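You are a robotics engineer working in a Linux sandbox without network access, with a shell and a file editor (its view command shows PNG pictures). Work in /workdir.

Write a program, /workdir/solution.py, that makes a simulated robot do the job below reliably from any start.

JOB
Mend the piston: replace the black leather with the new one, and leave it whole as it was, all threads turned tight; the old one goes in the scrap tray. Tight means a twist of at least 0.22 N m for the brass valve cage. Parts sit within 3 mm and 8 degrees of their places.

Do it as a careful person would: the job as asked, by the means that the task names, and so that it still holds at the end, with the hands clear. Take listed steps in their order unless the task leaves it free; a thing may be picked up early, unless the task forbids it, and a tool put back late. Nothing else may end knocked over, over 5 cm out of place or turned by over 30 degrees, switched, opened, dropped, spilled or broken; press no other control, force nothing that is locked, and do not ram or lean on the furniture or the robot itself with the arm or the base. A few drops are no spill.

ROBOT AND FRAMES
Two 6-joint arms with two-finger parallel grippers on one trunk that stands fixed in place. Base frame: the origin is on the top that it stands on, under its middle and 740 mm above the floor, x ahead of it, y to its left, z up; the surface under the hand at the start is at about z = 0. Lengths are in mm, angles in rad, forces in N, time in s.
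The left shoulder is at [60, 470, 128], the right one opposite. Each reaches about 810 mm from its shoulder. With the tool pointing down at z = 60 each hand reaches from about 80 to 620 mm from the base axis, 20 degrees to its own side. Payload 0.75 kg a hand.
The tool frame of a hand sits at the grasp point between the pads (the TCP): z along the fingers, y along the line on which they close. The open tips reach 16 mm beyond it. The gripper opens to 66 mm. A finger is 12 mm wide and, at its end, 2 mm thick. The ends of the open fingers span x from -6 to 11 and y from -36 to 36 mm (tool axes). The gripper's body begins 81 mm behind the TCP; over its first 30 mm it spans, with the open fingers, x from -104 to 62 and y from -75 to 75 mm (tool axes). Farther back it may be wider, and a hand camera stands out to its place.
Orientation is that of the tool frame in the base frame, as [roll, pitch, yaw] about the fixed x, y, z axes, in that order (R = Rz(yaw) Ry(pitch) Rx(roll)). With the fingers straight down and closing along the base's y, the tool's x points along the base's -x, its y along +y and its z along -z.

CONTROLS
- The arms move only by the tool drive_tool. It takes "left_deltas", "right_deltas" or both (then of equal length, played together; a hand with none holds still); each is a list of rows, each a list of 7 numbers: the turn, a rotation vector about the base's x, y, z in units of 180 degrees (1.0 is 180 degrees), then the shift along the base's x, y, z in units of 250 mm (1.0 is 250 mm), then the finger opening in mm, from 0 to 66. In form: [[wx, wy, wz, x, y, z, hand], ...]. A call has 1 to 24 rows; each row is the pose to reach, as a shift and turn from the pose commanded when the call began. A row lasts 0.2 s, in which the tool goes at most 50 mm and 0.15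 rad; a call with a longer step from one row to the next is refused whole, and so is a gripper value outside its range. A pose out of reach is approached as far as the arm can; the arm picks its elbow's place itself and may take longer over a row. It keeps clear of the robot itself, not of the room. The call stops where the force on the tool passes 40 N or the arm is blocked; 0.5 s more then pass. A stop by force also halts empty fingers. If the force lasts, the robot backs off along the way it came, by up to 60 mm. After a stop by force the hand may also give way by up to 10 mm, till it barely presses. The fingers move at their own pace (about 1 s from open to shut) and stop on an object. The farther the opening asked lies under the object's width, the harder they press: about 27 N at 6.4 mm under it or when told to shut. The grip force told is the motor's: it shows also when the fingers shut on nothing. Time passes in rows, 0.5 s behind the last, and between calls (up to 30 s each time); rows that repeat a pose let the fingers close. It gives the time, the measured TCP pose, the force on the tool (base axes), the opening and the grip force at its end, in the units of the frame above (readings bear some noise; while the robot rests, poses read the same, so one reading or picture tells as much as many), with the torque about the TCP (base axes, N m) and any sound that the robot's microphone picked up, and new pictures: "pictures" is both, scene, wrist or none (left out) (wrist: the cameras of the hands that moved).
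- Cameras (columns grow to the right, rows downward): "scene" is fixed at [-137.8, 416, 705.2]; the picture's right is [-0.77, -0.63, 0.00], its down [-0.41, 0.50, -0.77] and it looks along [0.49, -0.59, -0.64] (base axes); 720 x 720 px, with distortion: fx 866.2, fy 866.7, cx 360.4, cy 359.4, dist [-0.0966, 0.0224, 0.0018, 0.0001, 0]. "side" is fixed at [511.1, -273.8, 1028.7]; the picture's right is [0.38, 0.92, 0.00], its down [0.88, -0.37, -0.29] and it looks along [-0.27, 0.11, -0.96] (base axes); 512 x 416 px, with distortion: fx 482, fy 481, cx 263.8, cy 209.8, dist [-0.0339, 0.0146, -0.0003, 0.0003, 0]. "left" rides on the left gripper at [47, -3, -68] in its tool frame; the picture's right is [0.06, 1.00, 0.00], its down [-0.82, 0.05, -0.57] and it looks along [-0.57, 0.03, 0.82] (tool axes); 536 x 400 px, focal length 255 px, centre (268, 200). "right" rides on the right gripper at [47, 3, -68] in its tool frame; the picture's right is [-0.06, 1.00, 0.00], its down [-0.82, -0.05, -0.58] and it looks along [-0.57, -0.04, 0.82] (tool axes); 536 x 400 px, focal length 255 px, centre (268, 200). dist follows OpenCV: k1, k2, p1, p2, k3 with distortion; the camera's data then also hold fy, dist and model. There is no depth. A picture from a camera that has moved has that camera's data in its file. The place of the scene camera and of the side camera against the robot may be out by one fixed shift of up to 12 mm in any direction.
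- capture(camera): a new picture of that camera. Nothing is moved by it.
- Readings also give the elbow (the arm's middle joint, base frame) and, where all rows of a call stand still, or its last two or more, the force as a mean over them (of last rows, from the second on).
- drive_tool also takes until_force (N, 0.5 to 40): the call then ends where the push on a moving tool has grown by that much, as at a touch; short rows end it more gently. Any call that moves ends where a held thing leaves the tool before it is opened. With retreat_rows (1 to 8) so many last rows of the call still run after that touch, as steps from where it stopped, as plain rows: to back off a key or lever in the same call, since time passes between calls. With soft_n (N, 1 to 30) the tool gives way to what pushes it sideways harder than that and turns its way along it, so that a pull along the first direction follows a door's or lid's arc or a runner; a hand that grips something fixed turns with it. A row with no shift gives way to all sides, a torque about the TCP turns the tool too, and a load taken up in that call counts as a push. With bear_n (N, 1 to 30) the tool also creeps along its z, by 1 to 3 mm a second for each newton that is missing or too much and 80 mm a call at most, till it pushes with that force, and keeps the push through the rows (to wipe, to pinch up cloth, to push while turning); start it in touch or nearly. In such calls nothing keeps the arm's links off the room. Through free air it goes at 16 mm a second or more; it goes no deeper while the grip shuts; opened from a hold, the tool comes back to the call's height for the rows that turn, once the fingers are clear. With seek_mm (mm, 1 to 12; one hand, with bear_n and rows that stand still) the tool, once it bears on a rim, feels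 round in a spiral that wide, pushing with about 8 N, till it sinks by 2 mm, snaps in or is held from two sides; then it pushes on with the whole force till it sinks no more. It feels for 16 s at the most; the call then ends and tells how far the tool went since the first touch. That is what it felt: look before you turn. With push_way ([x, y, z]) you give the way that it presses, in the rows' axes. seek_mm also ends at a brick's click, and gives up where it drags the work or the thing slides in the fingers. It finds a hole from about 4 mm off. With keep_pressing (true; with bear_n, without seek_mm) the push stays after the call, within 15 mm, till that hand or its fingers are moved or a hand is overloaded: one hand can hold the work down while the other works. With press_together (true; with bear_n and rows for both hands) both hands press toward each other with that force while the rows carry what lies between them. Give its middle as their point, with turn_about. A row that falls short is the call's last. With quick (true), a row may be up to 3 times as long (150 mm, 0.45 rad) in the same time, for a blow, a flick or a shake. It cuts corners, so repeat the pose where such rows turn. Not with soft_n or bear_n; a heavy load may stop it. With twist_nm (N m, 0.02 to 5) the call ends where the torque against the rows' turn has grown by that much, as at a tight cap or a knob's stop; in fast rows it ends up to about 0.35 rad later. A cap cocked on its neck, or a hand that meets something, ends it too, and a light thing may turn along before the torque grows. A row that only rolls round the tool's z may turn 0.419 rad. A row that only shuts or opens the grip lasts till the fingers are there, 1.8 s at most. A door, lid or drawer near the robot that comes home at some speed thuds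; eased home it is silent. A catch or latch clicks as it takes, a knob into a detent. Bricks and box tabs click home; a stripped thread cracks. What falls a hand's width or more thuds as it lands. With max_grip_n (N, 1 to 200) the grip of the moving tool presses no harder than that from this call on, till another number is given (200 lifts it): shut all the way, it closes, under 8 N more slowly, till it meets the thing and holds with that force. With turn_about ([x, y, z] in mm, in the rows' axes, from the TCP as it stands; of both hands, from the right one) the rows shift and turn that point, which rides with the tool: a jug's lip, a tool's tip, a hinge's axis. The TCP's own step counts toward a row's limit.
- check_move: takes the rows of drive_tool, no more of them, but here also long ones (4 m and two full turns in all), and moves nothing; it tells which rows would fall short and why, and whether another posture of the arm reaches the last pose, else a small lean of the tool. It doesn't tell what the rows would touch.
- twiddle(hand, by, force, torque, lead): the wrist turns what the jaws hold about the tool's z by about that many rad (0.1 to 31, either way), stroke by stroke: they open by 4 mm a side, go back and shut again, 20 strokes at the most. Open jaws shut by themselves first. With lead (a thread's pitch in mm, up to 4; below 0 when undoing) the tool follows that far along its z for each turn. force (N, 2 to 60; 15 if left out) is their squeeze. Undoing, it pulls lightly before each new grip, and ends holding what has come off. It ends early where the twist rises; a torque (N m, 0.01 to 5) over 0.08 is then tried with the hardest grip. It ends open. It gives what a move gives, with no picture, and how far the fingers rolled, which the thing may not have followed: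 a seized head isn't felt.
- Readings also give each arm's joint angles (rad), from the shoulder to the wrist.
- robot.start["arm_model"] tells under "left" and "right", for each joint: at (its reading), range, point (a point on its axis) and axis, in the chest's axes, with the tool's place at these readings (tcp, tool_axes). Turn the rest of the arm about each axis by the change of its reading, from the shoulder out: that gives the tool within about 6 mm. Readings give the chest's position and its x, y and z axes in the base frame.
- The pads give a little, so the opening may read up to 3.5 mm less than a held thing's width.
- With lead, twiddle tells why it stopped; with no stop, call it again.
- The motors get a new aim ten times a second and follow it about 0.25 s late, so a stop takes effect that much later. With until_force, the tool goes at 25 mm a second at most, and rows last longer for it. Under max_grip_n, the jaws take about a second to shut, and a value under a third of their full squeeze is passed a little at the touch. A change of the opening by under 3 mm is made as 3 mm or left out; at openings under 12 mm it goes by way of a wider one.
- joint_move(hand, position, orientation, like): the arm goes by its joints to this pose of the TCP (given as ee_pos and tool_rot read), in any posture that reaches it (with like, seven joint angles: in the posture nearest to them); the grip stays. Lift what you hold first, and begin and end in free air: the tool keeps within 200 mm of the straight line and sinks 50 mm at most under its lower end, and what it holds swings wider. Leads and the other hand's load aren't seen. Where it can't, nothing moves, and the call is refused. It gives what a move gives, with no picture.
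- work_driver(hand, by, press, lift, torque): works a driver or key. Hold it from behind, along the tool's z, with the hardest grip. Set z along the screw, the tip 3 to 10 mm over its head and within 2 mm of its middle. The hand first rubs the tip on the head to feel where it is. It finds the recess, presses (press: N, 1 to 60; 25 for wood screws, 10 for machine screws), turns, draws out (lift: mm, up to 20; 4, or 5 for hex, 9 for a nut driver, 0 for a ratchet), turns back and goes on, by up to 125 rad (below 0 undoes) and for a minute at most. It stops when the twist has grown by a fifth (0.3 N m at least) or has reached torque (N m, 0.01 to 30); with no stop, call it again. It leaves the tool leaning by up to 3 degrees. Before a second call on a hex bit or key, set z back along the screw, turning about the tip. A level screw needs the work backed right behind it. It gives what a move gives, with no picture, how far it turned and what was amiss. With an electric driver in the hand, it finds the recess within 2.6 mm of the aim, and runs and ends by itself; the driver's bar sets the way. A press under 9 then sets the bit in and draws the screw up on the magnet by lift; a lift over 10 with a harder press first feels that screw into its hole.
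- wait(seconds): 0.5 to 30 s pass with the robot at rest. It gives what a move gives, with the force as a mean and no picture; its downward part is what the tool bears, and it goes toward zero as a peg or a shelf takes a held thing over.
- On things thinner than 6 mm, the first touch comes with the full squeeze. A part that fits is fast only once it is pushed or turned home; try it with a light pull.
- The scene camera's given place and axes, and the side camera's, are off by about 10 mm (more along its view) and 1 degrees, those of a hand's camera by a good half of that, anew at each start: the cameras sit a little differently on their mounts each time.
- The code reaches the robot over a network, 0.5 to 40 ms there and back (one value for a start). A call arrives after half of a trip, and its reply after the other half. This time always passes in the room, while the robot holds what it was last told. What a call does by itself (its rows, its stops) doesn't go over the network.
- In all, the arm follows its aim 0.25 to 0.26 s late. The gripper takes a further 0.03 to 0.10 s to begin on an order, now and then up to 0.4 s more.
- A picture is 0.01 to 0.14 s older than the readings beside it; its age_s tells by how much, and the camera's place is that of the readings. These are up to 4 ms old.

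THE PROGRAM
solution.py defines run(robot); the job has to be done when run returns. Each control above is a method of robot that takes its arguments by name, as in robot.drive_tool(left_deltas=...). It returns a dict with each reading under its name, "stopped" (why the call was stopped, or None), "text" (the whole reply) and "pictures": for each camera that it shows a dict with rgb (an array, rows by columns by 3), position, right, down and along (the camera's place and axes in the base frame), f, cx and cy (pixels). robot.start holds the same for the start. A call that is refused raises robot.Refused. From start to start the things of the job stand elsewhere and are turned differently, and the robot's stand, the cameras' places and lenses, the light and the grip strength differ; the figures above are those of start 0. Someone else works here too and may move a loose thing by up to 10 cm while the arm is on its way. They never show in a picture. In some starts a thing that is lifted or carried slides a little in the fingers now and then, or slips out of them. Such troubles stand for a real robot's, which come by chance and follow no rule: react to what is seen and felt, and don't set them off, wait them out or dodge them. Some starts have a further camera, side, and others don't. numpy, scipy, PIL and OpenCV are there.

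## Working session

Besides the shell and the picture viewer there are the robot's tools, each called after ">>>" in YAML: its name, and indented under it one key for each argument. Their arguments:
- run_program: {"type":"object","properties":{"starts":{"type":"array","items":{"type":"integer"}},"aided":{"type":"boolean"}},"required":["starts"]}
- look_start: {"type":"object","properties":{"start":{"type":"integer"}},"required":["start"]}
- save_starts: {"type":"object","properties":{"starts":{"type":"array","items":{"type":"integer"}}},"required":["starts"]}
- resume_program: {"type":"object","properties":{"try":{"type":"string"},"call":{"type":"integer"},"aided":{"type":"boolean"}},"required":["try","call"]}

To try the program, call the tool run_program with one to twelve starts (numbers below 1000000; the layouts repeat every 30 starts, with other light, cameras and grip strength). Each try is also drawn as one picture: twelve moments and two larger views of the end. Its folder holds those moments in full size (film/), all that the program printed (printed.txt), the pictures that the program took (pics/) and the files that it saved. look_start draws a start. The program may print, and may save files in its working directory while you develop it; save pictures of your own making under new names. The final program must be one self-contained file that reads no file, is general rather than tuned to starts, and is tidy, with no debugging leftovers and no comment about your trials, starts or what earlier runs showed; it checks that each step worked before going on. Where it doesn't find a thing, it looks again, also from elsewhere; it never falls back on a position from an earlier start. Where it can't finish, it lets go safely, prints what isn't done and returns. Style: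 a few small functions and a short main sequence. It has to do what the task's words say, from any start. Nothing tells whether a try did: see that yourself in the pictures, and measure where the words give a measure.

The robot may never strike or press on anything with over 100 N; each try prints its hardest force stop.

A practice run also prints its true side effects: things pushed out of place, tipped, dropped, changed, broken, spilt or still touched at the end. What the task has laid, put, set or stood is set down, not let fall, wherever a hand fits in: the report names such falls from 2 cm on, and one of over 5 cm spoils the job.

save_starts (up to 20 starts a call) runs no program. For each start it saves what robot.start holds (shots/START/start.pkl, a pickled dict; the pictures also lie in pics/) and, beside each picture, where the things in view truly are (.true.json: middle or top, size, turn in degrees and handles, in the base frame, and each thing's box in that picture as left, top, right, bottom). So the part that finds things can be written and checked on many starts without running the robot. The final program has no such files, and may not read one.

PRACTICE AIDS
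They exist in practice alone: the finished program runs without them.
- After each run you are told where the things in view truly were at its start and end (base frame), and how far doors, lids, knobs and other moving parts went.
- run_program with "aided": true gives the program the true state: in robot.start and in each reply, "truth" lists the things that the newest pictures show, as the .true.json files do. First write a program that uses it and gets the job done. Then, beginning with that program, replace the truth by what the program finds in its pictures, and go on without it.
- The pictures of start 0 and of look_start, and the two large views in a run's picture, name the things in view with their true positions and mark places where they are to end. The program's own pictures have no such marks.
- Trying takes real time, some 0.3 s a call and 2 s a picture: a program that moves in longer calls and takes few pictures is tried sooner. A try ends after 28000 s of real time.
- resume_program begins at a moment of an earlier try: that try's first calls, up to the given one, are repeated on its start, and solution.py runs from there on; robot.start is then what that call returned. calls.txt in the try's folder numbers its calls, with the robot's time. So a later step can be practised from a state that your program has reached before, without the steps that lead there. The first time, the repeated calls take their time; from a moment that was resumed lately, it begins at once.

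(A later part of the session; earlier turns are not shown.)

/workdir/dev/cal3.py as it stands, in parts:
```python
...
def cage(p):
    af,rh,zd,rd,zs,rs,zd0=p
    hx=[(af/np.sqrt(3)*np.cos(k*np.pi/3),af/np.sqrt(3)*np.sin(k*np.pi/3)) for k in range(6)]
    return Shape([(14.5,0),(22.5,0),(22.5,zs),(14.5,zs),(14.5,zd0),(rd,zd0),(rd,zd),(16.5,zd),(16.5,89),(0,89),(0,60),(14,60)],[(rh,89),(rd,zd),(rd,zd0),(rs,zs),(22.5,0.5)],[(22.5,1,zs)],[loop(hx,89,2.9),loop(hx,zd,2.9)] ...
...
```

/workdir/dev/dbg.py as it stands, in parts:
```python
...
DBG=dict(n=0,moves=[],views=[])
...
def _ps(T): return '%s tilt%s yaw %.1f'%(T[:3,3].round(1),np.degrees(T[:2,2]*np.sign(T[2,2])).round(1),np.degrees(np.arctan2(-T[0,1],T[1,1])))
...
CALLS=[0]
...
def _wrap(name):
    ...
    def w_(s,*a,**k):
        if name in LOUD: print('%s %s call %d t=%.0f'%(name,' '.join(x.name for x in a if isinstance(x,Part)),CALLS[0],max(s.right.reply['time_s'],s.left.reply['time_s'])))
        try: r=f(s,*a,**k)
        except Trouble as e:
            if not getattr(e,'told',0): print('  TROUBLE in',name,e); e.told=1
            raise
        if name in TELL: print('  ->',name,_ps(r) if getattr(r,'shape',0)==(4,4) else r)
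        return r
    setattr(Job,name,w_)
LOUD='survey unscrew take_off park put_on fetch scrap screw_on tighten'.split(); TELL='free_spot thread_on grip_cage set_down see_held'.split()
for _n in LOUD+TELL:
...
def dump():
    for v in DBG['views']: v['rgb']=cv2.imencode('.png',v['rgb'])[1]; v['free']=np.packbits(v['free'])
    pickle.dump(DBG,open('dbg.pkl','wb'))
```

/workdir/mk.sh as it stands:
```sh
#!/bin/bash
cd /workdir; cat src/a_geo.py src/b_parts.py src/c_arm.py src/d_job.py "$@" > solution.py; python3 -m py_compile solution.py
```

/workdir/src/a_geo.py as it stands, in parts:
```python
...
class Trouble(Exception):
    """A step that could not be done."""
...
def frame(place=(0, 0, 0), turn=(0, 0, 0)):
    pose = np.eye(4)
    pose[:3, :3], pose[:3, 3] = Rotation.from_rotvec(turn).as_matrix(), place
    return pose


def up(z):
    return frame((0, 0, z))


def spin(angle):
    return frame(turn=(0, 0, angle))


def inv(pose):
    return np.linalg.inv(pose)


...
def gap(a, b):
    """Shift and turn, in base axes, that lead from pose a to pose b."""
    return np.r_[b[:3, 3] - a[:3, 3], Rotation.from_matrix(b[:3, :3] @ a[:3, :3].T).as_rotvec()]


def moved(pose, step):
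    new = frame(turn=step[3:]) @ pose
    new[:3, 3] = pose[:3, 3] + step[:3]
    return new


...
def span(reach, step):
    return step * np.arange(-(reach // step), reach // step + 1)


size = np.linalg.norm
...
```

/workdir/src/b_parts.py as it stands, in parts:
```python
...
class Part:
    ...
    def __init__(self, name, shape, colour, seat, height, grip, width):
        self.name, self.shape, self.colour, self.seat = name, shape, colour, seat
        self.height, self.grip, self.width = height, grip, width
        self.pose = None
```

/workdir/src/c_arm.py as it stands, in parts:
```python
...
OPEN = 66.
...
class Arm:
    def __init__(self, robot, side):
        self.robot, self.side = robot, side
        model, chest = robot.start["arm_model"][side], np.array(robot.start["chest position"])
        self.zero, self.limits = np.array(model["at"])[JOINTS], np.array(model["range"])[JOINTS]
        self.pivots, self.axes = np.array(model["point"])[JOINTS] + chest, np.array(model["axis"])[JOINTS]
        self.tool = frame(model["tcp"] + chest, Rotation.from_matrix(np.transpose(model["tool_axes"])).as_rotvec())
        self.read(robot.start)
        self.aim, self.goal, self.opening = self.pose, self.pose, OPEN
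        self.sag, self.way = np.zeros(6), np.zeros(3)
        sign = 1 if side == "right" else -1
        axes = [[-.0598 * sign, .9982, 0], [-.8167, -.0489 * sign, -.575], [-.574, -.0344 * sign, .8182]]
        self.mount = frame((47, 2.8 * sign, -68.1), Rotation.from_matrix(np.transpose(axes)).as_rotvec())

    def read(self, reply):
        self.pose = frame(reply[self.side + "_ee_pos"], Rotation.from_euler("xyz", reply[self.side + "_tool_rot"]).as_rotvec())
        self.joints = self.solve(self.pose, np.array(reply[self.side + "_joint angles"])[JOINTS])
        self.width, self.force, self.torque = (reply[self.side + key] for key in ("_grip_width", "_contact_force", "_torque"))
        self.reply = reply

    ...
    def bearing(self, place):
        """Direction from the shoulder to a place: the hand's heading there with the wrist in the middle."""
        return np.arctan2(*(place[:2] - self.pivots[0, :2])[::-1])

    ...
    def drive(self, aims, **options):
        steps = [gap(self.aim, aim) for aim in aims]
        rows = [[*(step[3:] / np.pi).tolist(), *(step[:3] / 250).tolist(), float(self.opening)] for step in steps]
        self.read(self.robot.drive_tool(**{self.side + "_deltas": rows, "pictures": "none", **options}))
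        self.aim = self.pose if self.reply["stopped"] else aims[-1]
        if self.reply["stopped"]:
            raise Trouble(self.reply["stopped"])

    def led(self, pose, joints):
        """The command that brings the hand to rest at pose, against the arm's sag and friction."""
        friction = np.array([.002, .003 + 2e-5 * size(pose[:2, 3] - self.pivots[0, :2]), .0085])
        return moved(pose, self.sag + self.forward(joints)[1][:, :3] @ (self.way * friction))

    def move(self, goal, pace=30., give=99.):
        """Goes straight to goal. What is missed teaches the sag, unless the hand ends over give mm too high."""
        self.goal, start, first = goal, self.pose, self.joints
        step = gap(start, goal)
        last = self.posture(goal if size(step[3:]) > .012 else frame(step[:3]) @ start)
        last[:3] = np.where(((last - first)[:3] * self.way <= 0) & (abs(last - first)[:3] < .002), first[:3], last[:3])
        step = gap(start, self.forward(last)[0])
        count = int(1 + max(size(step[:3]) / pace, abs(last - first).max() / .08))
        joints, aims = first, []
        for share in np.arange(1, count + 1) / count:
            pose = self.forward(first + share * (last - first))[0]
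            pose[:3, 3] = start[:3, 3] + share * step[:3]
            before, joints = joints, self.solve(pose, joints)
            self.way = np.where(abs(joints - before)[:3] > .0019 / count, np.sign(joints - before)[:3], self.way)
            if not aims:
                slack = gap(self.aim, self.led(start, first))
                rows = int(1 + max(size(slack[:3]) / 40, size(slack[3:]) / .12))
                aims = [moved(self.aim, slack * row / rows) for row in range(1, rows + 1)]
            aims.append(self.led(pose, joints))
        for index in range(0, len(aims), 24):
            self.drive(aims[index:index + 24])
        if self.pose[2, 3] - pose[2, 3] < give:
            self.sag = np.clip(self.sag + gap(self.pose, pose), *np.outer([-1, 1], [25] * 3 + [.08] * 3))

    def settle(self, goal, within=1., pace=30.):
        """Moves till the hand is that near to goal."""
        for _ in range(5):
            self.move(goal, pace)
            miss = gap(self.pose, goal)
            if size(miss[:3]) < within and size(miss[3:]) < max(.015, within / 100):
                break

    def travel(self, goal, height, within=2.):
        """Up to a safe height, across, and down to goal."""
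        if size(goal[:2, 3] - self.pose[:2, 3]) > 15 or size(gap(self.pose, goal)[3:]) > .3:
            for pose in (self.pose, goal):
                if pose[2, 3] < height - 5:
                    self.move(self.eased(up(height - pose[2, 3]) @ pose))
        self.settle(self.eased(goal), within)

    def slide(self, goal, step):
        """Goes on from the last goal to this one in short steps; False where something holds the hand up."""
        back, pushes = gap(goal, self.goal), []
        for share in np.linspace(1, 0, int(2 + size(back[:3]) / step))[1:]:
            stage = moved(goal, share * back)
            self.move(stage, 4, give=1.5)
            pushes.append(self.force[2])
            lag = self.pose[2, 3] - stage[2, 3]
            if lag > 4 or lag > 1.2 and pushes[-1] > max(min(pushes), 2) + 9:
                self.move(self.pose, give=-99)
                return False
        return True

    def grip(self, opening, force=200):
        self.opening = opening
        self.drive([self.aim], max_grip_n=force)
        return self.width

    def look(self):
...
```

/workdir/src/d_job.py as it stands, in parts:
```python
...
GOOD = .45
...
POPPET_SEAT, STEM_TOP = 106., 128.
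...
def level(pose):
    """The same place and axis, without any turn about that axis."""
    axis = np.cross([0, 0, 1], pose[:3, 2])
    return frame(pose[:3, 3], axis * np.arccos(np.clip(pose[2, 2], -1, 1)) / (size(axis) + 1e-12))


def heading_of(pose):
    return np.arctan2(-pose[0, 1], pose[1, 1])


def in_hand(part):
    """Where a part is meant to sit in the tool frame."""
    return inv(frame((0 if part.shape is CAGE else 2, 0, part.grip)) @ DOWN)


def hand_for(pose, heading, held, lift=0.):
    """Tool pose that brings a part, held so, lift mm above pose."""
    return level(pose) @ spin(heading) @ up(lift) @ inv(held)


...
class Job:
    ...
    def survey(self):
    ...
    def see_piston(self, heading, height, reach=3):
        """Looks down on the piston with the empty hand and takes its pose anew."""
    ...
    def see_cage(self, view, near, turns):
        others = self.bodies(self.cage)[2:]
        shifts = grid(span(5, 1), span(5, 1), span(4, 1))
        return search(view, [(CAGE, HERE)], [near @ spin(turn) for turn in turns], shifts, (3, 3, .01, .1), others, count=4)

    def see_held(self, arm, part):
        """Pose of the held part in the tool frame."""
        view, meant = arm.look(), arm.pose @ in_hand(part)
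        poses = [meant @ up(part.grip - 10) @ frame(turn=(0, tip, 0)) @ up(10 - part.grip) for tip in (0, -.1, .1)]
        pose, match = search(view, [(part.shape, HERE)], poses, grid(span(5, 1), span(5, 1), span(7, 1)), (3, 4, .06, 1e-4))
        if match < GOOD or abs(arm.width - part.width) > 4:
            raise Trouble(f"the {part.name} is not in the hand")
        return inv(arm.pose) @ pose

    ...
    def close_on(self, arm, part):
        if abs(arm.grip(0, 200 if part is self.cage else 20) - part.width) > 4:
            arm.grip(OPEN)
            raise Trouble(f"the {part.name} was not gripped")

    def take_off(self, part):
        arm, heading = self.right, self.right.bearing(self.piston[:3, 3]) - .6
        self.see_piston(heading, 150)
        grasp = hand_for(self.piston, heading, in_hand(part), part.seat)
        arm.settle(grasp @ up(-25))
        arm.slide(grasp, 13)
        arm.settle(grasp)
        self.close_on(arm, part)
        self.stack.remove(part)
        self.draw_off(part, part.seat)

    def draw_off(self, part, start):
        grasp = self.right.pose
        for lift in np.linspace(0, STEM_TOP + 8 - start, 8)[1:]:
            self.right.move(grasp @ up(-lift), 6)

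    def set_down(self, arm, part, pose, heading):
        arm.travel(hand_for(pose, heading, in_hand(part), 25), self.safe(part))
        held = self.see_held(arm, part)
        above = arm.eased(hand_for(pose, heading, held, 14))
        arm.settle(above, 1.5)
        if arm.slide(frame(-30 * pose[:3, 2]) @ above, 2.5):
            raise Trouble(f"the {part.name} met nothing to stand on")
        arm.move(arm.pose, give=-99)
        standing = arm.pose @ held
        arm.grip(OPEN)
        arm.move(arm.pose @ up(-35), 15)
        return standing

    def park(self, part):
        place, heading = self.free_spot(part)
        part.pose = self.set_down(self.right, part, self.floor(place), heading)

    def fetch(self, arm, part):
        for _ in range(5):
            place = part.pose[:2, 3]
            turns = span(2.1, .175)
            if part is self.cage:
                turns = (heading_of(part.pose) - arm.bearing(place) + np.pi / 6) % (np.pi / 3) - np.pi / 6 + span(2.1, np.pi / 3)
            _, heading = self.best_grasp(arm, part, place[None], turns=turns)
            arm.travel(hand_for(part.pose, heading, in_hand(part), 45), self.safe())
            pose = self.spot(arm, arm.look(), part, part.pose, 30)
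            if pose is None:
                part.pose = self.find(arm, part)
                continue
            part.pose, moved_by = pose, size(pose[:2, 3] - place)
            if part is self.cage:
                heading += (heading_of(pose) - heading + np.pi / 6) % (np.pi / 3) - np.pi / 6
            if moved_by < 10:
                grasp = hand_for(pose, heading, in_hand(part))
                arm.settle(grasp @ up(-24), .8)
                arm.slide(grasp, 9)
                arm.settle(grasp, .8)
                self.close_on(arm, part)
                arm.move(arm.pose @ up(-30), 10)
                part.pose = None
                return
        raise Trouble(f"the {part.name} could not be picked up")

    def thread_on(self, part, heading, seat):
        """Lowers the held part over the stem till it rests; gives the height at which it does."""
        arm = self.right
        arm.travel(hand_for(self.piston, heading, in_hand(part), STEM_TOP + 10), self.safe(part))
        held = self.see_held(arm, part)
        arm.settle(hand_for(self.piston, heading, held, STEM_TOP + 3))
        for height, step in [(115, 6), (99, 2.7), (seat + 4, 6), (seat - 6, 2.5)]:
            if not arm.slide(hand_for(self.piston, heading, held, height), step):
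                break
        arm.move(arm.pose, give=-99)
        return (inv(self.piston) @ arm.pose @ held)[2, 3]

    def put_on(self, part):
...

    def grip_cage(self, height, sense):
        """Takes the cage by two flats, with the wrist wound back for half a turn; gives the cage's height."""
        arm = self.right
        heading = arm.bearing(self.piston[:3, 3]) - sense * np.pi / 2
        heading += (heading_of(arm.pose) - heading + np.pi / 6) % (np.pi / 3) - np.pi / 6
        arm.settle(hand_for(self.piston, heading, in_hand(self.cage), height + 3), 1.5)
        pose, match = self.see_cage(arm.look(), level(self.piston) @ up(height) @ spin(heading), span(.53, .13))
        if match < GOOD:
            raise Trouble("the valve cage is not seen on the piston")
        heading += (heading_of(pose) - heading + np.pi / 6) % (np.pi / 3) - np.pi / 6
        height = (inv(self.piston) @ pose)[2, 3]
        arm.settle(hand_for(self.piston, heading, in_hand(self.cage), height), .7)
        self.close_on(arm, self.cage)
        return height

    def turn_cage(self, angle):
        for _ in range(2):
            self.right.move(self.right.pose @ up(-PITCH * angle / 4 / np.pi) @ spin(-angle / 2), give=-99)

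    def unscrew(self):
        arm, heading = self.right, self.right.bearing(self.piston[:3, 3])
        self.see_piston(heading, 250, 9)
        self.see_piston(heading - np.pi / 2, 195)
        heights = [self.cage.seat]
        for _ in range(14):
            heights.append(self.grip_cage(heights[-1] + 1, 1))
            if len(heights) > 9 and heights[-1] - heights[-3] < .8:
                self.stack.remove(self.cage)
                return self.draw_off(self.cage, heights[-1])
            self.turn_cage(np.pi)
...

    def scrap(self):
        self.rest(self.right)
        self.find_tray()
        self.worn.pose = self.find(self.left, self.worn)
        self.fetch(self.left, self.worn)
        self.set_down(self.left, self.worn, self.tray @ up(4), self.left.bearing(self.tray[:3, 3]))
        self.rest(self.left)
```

```bash
cd /workdir; python3 - <<'E'
s=open('src/c_arm.py').read()
s=s.replace("np.array([.002, .003 + 2e-5 * size(pose[:2, 3] - self.pivots[0, :2]), .0085])","np.array([.0013, .004 + 1.2e-5 * size(pose[:2, 3] - self.pivots[0, :2]), .0065])")
s=s.replace('''    def move(self, goal, pace=30., give=99.):
        """Goes straight to goal. What is missed teaches the sag, unless the hand ends over give mm too high."""''','''    def move(self, goal, pace=30., gain=1.):
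        """Goes straight to goal; that share of what is missed is added to the sag."""''')
s=s.replace('''        if self.pose[2, 3] - pose[2, 3] < give:
            self.sag = np.clip(self.sag + gap(self.pose, pose), *np.outer([-1, 1], [25] * 3 + [.08] * 3))
''','''        self.sag = np.clip(self.sag + gain * gap(self.pose, pose), *np.outer([-1, 1], [25] * 3 + [.08] * 3))
''')
a=s.index('    def settle(self'); b=s.index('    def travel(self')
s=s[:a]+'''    def settle(self, goal, within=1.5):
        """Moves till the hand is that near to goal."""
        for _ in range(4):
            self.move(goal)
            miss = gap(self.pose, goal)
            if size(miss[:3]) < within and size(miss[3:]) < max(.015, within / 100):
                break

'''+s[b:]
a=s.index('    def slide(self'); b=s.index('    def grip(self')
s=s[:a]+'''    def lower(self, goal, step, push=7.):
        """Goes on down from the last goal to this one in short steps; False where it meets that push."""
        back = gap(goal, self.goal)
        for share in np.linspace(1, 0, int(2 + size(back[:3]) / step))[1:]:
            sag = self.sag
            self.move(moved(goal, share * back), 4, .7)
            lag = self.pose[2, 3] - self.goal[2, 3]
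            if lag > .8 and self.force[2] > self.drag + push:
                self.sag = sag
                self.move(self.pose, gain=0)
                return False
            if lag < 1:
                self.drag += .3 * (max(self.force[2], 3) - self.drag)
        return True

    def roll(self, angle, pace=.25):
        """Turns the hand about its own axis, anticlockwise from above, by the last joint alone."""
        count = int(1 + abs(angle) / pace)
        self.drive([self.aim @ spin(-angle * row / count) for row in range(1, count + 1)])

'''+s[b:]
s=s.replace("self.sag, self.way = np.zeros(6), np.zeros(3)","self.sag, self.way, self.drag = np.zeros(6), np.zeros(3), 7.")
open('src/c_arm.py','w').write(s)
s=open('src/d_job.py').read()
s=s.replace('''        arm.settle(grasp @ up(-25))
        arm.slide(grasp, 13)
        arm.settle(grasp)
''','''        arm.settle(grasp @ up(-36), 2.5)
        arm.lower(grasp, 13)
''')
s=s.replace('''        arm.settle(above, 1.5)
        if arm.slide(frame(-30 * pose[:3, 2]) @ above, 2.5):
            raise Trouble(f"the {part.name} met nothing to stand on")
        arm.move(arm.pose, give=-99)
''','''        arm.lower(above, 6)
        if arm.lower(frame(-30 * pose[:3, 2]) @ above, 2.5):
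            raise Trouble(f"the {part.name} met nothing to stand on")
''')
s=s.replace('''                arm.settle(grasp @ up(-24), .8)
                arm.slide(grasp, 9)
                arm.settle(grasp, .8)
''','''                arm.settle(grasp @ up(-32), 2.5)
                arm.lower(grasp, 9)
''')
s=s.replace('''        arm.settle(hand_for(self.piston, heading, held, STEM_TOP + 3))
        for height, step in [(115, 6), (99, 2.7), (seat + 4, 6), (seat - 6, 2.5)]:
            if not arm.slide(hand_for(self.piston, heading, held, height), step):
                break
        arm.move(arm.pose, give=-99)
''','''        arm.settle(hand_for(self.piston, heading, held, STEM_TOP + 6), 2.5)
        for height, step in [(115, 6), (99, 2.7), (seat + 4, 6), (seat - 6, 2.5)]:
            if not arm.lower(hand_for(self.piston, heading, held, height), step):
                break
''')
a=s.index('    def grip_cage(self'); b=s.index('    def scrap(self')
s=s[:a]+'''    def grip_cage(self, height, sense):
        """Takes the cage by two flats, with the wrist wound back for a stroke; gives the cage's height."""
        arm = self.right
        heading = arm.bearing(self.piston[:3, 3]) - sense * np.pi / 2
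        arm.settle(hand_for(self.piston, heading, in_hand(self.cage), height + 8), 3)
        pose, match = self.see_cage(arm.look(), level(self.piston) @ up(height) @ spin(heading), span(.53, .13))
        if match < GOOD:
            raise Trouble("the valve cage is not seen on the piston")
        heading += (heading_of(pose) - heading + np.pi / 6) % (np.pi / 3) - np.pi / 6
        height = (inv(self.piston) @ pose)[2, 3]
        arm.settle(hand_for(self.piston, heading, in_hand(self.cage), height))
        self.close_on(arm, self.cage)
        return height

    def unscrew(self):
        arm, heading = self.right, self.right.bearing(self.piston[:3, 3])
        self.see_piston(heading, 250, 9)
        self.see_piston(heading - np.pi / 2, 195)
        heights = [self.cage.seat]
        for _ in range(14):
            heights.append(self.grip_cage(heights[-1] + 1, 1))
            if len(heights) > 9 and heights[-1] - heights[-3] < .8:
                self.stack.remove(self.cage)
                return self.draw_off(self.cage, heights[-1])
            arm.roll(np.pi)
            arm.grip(52)
        raise Trouble("the valve cage does not come loose")

'''+s[b:]
s=s.replace('''        if abs(arm.grip(0, 200 if part is self.cage else 20) - part.width) > 4:
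            arm.grip(OPEN)
            raise Trouble(f"the {part.name} was not gripped")''','''        width = arm.grip(0, 200 if part is self.cage else 20)
        if abs(width - part.width) > 4:
            arm.grip(OPEN)
            raise Trouble(f"the {part.name} was not gripped {width}")''')
open('src/d_job.py','w').write(s)
s=open('dev/dbg.py').read()
s=s.replace("TELL='free_spot","TELL='close_on free_spot")
s=s.replace("if name in TELL: print('  ->',name,_ps(r) if getattr(r,'shape',0)==(4,4) else r)","if name in TELL: print('  ->',name,_ps(r) if getattr(r,'shape',0)==(4,4) else r if r is not None else a[0].width)")
s+='''
_roll=Arm.roll
def w_roll(s,*a,**k):
    p=s.pose; _roll(s,*a,**k); g=gap(p,s.pose); print('  roll %.2f got %.2f drift'%(a[0],g[5]),g[:3],'F',s.force,'T',s.torque,'w',s.width,[(t['centre'],t['tilt'],t['yaw']) for t in s.reply.get('truth') or [] if 'cage' in t['name'] or 'body' in t['name']] or '')
Arm.roll=w_roll
'''
open('dev/dbg.py','w').write(s)
E
cat > dev/x1.py <<'E'
def run(robot):
    job=Job(robot)
    try:
        job.survey(); print(_ps(job.piston),_ps(job.new.pose),_ps(job.tray),len(job.clutter),job.table)
        job.unscrew(); job.park(job.cage)
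        for part in (job.upper,job.ring,job.worn): job.take_off(part); job.park(part)
        job.see_piston(job.right.bearing(job.piston[:3,3])-.6,150)
        for part in (job.new,job.ring,job.upper): job.put_on(part)
        a=job.right
        job.fetch(a,job.cage); h=job.thread_on(job.cage,a.bearing(job.piston[:3,3]),80); job.stack.append(job.cage); a.grip(52)
        print('cage on, call',CALLS[0])
        for i in range(12):
            h=job.grip_cage(h-1,-1)
            if h<73.6: break
            a.roll(-np.pi); a.grip(52)
        print('near seat, call',CALLS[0])
        pickle.dump(dict(piston=job.piston,mount=a.mount,sag=a.sag,way=a.way,aim=a.aim,h=h),open('state.pkl','wb'))
    except Trouble as e: print('trouble',e)
    finally: dump()
E
./mk.sh dev/dbg.py dev/x1.py
```

```text
(no output)
```

>>> run_program:
  starts: [5]
  aided: true

```text
start 5: the program ran to its end; ended at 422 s after 255 calls; force stops 0; side effects: none; picture: runs/018_start5/film.png
truly, at the start (base frame, mm): piston body middle [295.0, -120.0, 61.0], turned -90.0 degrees; new leather middle [179.0, -126.0, 9.0], turned 20.0 degrees; brass spacer ring middle [295.0, -120.0, 55.0], turned -90.0 degrees; new leather middle [295.0, -120.0, 77.0], turned -90.0 degrees; brass poppet middle [295.0, -120.0, 109.0], turned -90.0 degrees; brass valve cage middle [295.0, -120.0, 116.0], turned -90.0 degrees; black leather middle [295.0, -120.0, 47.0], turned -90.0 degrees; scrap tray top [284.0, 135.0, 4.0], turned 23.0 degrees; scrap tray middle [284.0, 135.0, 15.0], turned -67.0 degrees; piston leaflet middle [538.0, -455.0, 133.0], turned -87.0 degrees
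truly, at the end (base frame, mm): piston body middle [295.0, -120.0, 61.0], turned -88.0 degrees; new leather middle [181.0, -126.0, 9.0], turned 20.0 degrees; brass spacer ring middle [288.0, 9.0, 13.0], turned -42.0 degrees; new leather middle [190.0, 22.0, 9.0], turned -33.0 degrees; brass poppet middle [295.0, -120.0, 109.0], turned -88.0 degrees; brass valve cage middle [338.0, -291.0, 45.0], turned -79.0 degrees; black leather middle [117.0, -51.0, 9.0], turned -24.0 degrees; scrap tray top [284.0, 135.0, 4.0], turned 23.0 degrees; scrap tray middle [284.0, 135.0, 15.0], turned -67.0 degrees
0), ([296.0, -120.0, 125.0], 2, 81.0)]
  [16] see_cage<grip_cage<unscrew m=0.78 [ 299.5 -125.8   77.1] tilt[-0.6  1.8] yaw -8.4 0.3s
  -> close_on 30.8
  -> grip_cage 79.89543035113532
  roll 3.14 got 3.13 drift [-0.3 -2.1  2.7] F [-6.2, -8.8, -8.1] T [0.36, -0.17, -0.01] w 30.8 [([295.0, -121.0, 61.0], 1, -88.0), ([295.0, -122.0, 127.0], 1, -100.0)]
  [17] see_cage<grip_cage<unscrew m=0.77 [ 299.  -125.3   77. ] tilt[-0.6  1.8] yaw -9.6 0.3s
  -> close_on 30.8
  -> grip_cage 79.84559991503811
park valve cage call 113 t=245
  -> free_spot (array([ 340., -296.]), np.float64(0.2062845790822586))
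  [18] see_held<set_down<park m=0.81 [ 338.9 -295.4   23.2] tilt[-0.1  2.6] yaw 11.9 0.2s
  -> see_held [ 0.2 -0.6 89.3] tilt[ 0.2 -0.5] yaw 0.0
  -> set_down [ 341.7 -297.2   -1.4] tilt[-0.9  2.6] yaw 12.0
take_off upper leather call 131 t=267
  [19] see_piston<take_off<run m=0.76 [ 301.1 -127.6   -2.1] tilt[-1.3  2.2] yaw 0.2 0.4s
  -> close_on 53.5
park upper leather call 147 t=287
  -> free_spot (array([196.,  16.]), np.float64(1.297993659799742))
  [20] see_held<set_down<park m=0.82 [195.6  16.8  20. ] tilt[-0.8  1.7] yaw 74.6 0.1s
  -> see_held [ 2.3  0.1 20.8] tilt[-0.1  0.8] yaw -0.0
  -> set_down [195.6  18.5  -4. ] tilt[-1.7  0.8] yaw 74.6
take_off spacer ring call 165 t=308
  [21] see_piston<take_off<run m=0.75 [ 301.2 -127.7   -2.2] tilt[-1.4  2.2] yaw 0.2 0.2s
  -> close_on 43.4
park spacer ring call 183 t=332
  -> free_spot (array([292.,   4.]), np.float64(1.115706380432381))
  [22] see_held<set_down<park m=0.80 [290.6   5.6  20.5] tilt[-0.5  3.6] yaw 64.0 0.2s
  -> see_held [ 2.1 -0.  32. ] tilt[ 1.9 -0.1] yaw -0.0
  -> set_down [292.9   5.4  -3.7] tilt[-2.   1.3] yaw 64.1
take_off black leather call 202 t=355
  [23] see_piston<take_off<run m=0.76 [ 301.5 -127.6   -2.5] tilt[-1.3  1.8] yaw 0.3 0.2s
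  -> close_on 53.5
park black leather call 219 t=378
  -> free_spot (array([124., -56.]), np.float64(1.41745750601166))
  [24] see_held<set_down<park m=0.79 [122.2 -55.7  23. ] tilt[-1.3  1.3] yaw 80.9 0.1s
  -> see_held [ 1.8  0.  19.5] tilt[0.4 0.2] yaw 0.0
  -> set_down [123.5 -54.9  -3.5] tilt[-1.9  0.8] yaw 82.0
  [25] see_piston<run<_run_code m=0.70 [ 301.4 -127.7   -2.3] tilt[-1.3  1.8] yaw 0.3 0.1s
put_on new leather call 243 t=406
fetch new leather call 243 t=406
  [26] spot<fetch<put_on m=0.85 [ 184.7 -131.    -2.9] tilt[-1.1  1.5] yaw -0.0 0.1s
  TROUBLE in close_on the new leather was not gripped 51.5
trouble the new leather was not gripped 51.5
```

```bash
cd /workdir; cat runs/018_start5/printed.txt | sed 's/np.float64//g' | cut -c1-260
```

```text
survey  call 0 t=0
  [1] calibrate<survey<run m=0.93 [3.1 0.2 1.6] tilt[0.4 0.5] yaw 0.4 0.8s
  [2] calibrate<survey<run m=0.98 [-6.1  0.5 12.9] tilt[-0.2 -0. ] yaw 0.1 0.9s
  [3] find_tray<survey<run m=0.90 [287.4 140.2 -12.9] tilt[ 1.3 -4. ] yaw -70.0 4.4s
  [4] spot<survey<run m=0.72 [ 191.5 -136.   -11.2] tilt[-0.3  1.3] yaw -0.0 0.1s
[ 307.4 -131.4   -5.4] tilt[-0.8  1. ] yaw 0.1 [ 191.5 -136.   -11.2] tilt[-0.3  1.3] yaw -0.0 [287.4 140.2 -12.9] tilt[ 1.3 -4. ] yaw -70.0 419 {'left': array([0.1 , 5.01], dtype=float32), 'right': array([0.12, 4.99], dtype=float32)}
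unscrew  call 10 t=25
  [5] see_piston<unscrew<run m=0.71 [ 303.9 -128.9   -3.6] tilt[-1.7  1.9] yaw -0.2 0.4s
  [6] see_piston<unscrew<run m=0.82 [ 301.9 -128.8   -2.7] tilt[-1.3  2.1] yaw 0.1 0.4s
  [7] see_cage<grip_cage<unscrew m=0.75 [ 298.9 -125.1   69. ] tilt[-0.2  1.6] yaw 0.1 0.3s
  -> close_on 30.8
  -> grip_cage 71.86964205267579
  roll 3.14 got 3.13 drift [-0.3 -1.2  0.9] F [-4.6, -8.1, -4.7] T [0.14, -0.28, -0.03] w 30.8 [([295.0, -120.0, 61.0], 1, -88.0), ([296.0, -121.0, 118.0], 1, 89.0)]
  [8] see_cage<grip_cage<unscrew m=0.76 [ 299.6 -125.9   69.8] tilt[-0.7  2. ] yaw -61.1 0.4s
  -> close_on 30.8
  -> grip_cage 72.62581604997077
  roll 3.14 got 3.14 drift [ 0.3 -2.   1.4] F [-5.3, -7.4, -3.2] T [0.5, -0.58, -0.03] w 30.8 [([295.0, -121.0, 62.0], 2, -88.0), ([296.0, -124.0, 119.0], 2, -92.0)]
  [9] see_cage<grip_cage<unscrew m=0.77 [ 299.4 -125.3   70.9] tilt[-0.7  1.9] yaw -62.7 0.4s
  -> close_on 30.8
  -> grip_cage 73.70920343911796
  roll 3.14 got 3.13 drift [-0.1  1.3  0.7] F [-2.4, -3.5, 0.8] T [0.57, -0.52, -0.06] w 30.8 [([295.0, -120.0, 61.0], 1, -88.0), ([296.0, -121.0, 120.0], 1, 86.0)]
  [10] see_cage<grip_cage<unscrew m=0.78 [ 299.6 -125.3   72. ] tilt[-0.8  1.8] yaw -63.6 0.4s
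  -> close_on 30.8
  -> grip_cage 74.83348212807307
  roll 3.14 got 3.12 drift [ 2.2 -0.9  1. ] F [-1.1, -0.3, 4.1] T [0.13, -0.43, -0.03] w 30.8 [([296.0, -121.0, 62.0], 2, -89.0), ([297.0, -123.0, 121.0], 2, -95.0)]
  [11] see_cage<grip_cage<unscrew m=0.77 [ 299.3 -125.3   73.2] tilt[-0.7  1.9] yaw -5.0 0.3s
  -> close_on 30.8
  -> grip_cage 76.03788131997314
  roll 3.14 got 3.13 drift [ 0.3 -2.9  1.3] F [-3.9, -6.7, -3.4] T [0.34, -0.47, -0.07] w 30.8 [([295.0, -121.0, 61.0], 1, -88.0), ([296.0, -122.0, 122.0], 1, 84.0)]
  [12] see_cage<grip_cage<unscrew m=0.77 [ 299.5 -125.3   74. ] tilt[-0.7  1.8] yaw -65.9 0.4s
  -> close_on 30.8
  -> grip_cage 76.84167014480681
  roll 3.14 got 3.13 drift [-1.  -1.2  2. ] F [-5.1, -9.4, -5.0] T [0.57, -0.36, 0.0] w 31.1 [([294.0, -121.0, 61.0], 1, -89.0), ([293.0, -122.0, 123.0], 1, -96.0)]
  [13] see_cage<grip_cage<unscrew m=0.77 [ 299.5 -125.5   75.1] tilt[-0.6  1.8] yaw -65.9 0.3s
  -> close_on 30.8
  -> grip_cage 77.85255437730015
  roll 3.14 got 3.12 drift [ 0.9 -1.1  1.7] F [-4.5, -6.3, -5.3] T [0.45, -0.22, -0.01] w 30.8 [([295.0, -121.0, 61.0], 1, -88.0), ([296.0, -121.0, 124.0], 1, 82.0)]
  [14] see_cage<grip_cage<unscrew m=0.77 [ 299.4 -125.5   76. ] tilt[-0.6  1.9] yaw -67.4 0.3s
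  -> close_on 30.8
  -> grip_cage 78.75933789031217
  roll 3.14 got 3.13 drift [ 1.  -2.2  1.6] F [-2.7, -4.8, -1.7] T [0.47, -0.38, -0.06] w 30.8 [([295.0, -121.0, 61.0], 1, -88.0), ([295.0, -122.0, 125.0], 1, -98.0)]
  [15] see_cage<grip_cage<unscrew m=0.77 [ 299.3 -125.3   76.9] tilt[-0.6  1.8] yaw -8.1 0.4s
  -> close_on 30.8
  -> grip_cage 79.66501459060586
  roll 3.14 got 3.13 drift [0.3 1.6 0.2] F [-3.8, -4.4, 0.7] T [0.28, -0.04, -0.02] w 30.8 [([295.0, -120.0, 61.0], 0, -88.0), ([296.0, -120.0, 125.0], 2, 81.0)]
  [16] see_cage<grip_cage<unscrew m=0.78 [ 299.5 -125.8   77.1] tilt[-0.6  1.8] yaw -8.4 0.3s
  -> close_on 30.8
  -> grip_cage 79.89543035113532
  roll 3.14 got 3.13 drift [-0.3 -2.1  2.7] F [-6.2, -8.8, -8.1] T [0.36, -0.17, -0.01] w 30.8 [([295.0, -121.0, 61.0], 1, -88.0), ([295.0, -122.0, 127.0], 1, -100.0)]
  [17] see_cage<grip_cage<unscrew m=0.77 [ 299.  -125.3   77. ] tilt[-0.6  1.8] yaw -9.6 0.3s
  -> close_on 30.8
  -> grip_cage 79.84559991503811
park valve cage call 113 t=245
  -> free_spot (array([ 340., -296.]), (0.2062845790822586))
  [18] see_held<set_down<park m=0.81 [ 338.9 -295.4   23.2] tilt[-0.1  2.6] yaw 11.9 0.2s
  -> see_held [ 0.2 -0.6 89.3] tilt[ 0.2 -0.5] yaw 0.0
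  -> set_down [ 341.7 -297.2   -1.4] tilt[-0.9  2.6] yaw 12.0
take_off upper leather call 131 t=267
  [19] see_piston<take_off<run m=0.76 [ 301.1 -127.6   -2.1] tilt[-1.3  2.2] yaw 0.2 0.4s
  -> close_on 53.5
park upper leather call 147 t=287
  -> free_spot (array([196.,  16.]), (1.297993659799742))
  [20] see_held<set_down<park m=0.82 [195.6  16.8  20. ] tilt[-0.8  1.7] yaw 74.6 0.1s
  -> see_held [ 2.3  0.1 20.8] tilt[-0.1  0.8] yaw -0.0
  -> set_down [195.6  18.5  -4. ] tilt[-1.7  0.8] yaw 74.6
take_off spacer ring call 165 t=308
  [21] see_piston<take_off<run m=0.75 [ 301.2 -127.7   -2.2] tilt[-1.4  2.2] yaw 0.2 0.2s
  -> close_on 43.4
park spacer ring call 183 t=332
  -> free_spot (array([292.,   4.]), (1.115706380432381))
  [22] see_held<set_down<park m=0.80 [290.6   5.6  20.5] tilt[-0.5  3.6] yaw 64.0 0.2s
  -> see_held [ 2.1 -0.  32. ] tilt[ 1.9 -0.1] yaw -0.0
  -> set_down [292.9   5.4  -3.7] tilt[-2.   1.3] yaw 64.1
take_off black leather call 202 t=355
  [23] see_piston<take_off<run m=0.76 [ 301.5 -127.6   -2.5] tilt[-1.3  1.8] yaw 0.3 0.2s
  -> close_on 53.5
park black leather call 219 t=378
  -> free_spot (array([124., -56.]), (1.41745750601166))
  [24] see_held<set_down<park m=0.79 [122.2 -55.7  23. ] tilt[-1.3  1.3] yaw 80.9 0.1s
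  -> see_held [ 1.8  0.  19.5] tilt[0.4 0.2] yaw 0.0
  -> set_down [123.5 -54.9  -3.5] tilt[-1.9  0.8] yaw 82.0
  [25] see_piston<run<_run_code m=0.70 [ 301.4 -127.7   -2.3] tilt[-1.3  1.8] yaw 0.3 0.1s
put_on new leather call 243 t=406
fetch new leather call 243 t=406
  [26] spot<fetch<put_on m=0.85 [ 184.7 -131.    -2.9] tilt[-1.1  1.5] yaw -0.0 0.1s
  TROUBLE in close_on the new leather was not gripped 51.5
trouble the new leather was not gripped 51.5
```

```bash
cd /workdir; python3 - <<'E'
s=open('src/d_job.py').read()
s=s.replace('''        width = arm.grip(0, 200 if part is self.cage else 20)
        if abs(width - part.width) > 4:
            arm.grip(OPEN)
            raise Trouble(f"the {part.name} was not gripped {width}")''','''        arm.grip(0, 200 if part is self.cage else 18)
        if not part.fits(arm.width):
            arm.grip(OPEN)
            raise Trouble(f"the {part.name} was not gripped")''')
s=s.replace("if match < GOOD or abs(arm.width - part.width) > 4:","if match < GOOD or not part.fits(arm.width):")
open('src/d_job.py','w').write(s)
s=open('src/b_parts.py').read()
s=s.replace('''        self.pose = None
''','''        self.pose = None

    def fits(self, opening):
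        return .84 * self.width < opening < self.width + 3
''')
open('src/b_parts.py','w').write(s)
s=open('dev/dbg.py').read()
s=s.replace("        if name in LOUD: print(","        if name in LOUD: snap(s)\n        if name in LOUD: print(")
s+='''
import copy,types
DBG['snaps']={}
def snap(job):
    plain=lambda o:{k:copy.deepcopy(v) for k,v in o.__dict__.items() if isinstance(v,(np.ndarray,float,int,type(None),str,bool)) or k=='table'}
    DBG['snaps'][CALLS[0]]=dict(job=plain(job),right=plain(job.right),left=plain(job.left),parts=[plain(p) for p in job.parts],stack=[job.parts.index(p) for p in job.stack])
def restore(robot,folder,call):
    job=Job(types.SimpleNamespace(start=pickle.load(open('/workdir/shots/0/start.pkl','rb'))))
    s=pickle.load(open(f'/workdir/runs/{folder}/dbg.pkl','rb'))['snaps'][call]
    job.__dict__.update(s['job']); job.stack=[job.parts[i] for i in s['stack']]; job.robot=robot; CALLS[0]=call
    for p,d in zip(job.parts,s['parts']): p.__dict__.update({k:v for k,v in d.items() if k in ('pose',)})
    for a in (job.right,job.left): a.__dict__.update(s[a.side]); a.robot=robot; a.read(robot.start)
    return job
'''
open('dev/dbg.py','w').write(s)
s=open('dev/x1.py').read()
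s=s.replace("        print('cage on, call',CALLS[0])","        print('cage on, call',CALLS[0]); snap(job)").replace("print('near seat, call',CALLS[0])","print('near seat, call',CALLS[0]); snap(job)")
s='\n'.join(l for l in s.split('\n') if 'state.pkl' not in l)
open('dev/x1.py','w').write(s)
E
./mk.sh dev/dbg.py dev/x1.py
```

```text
(no output)
```

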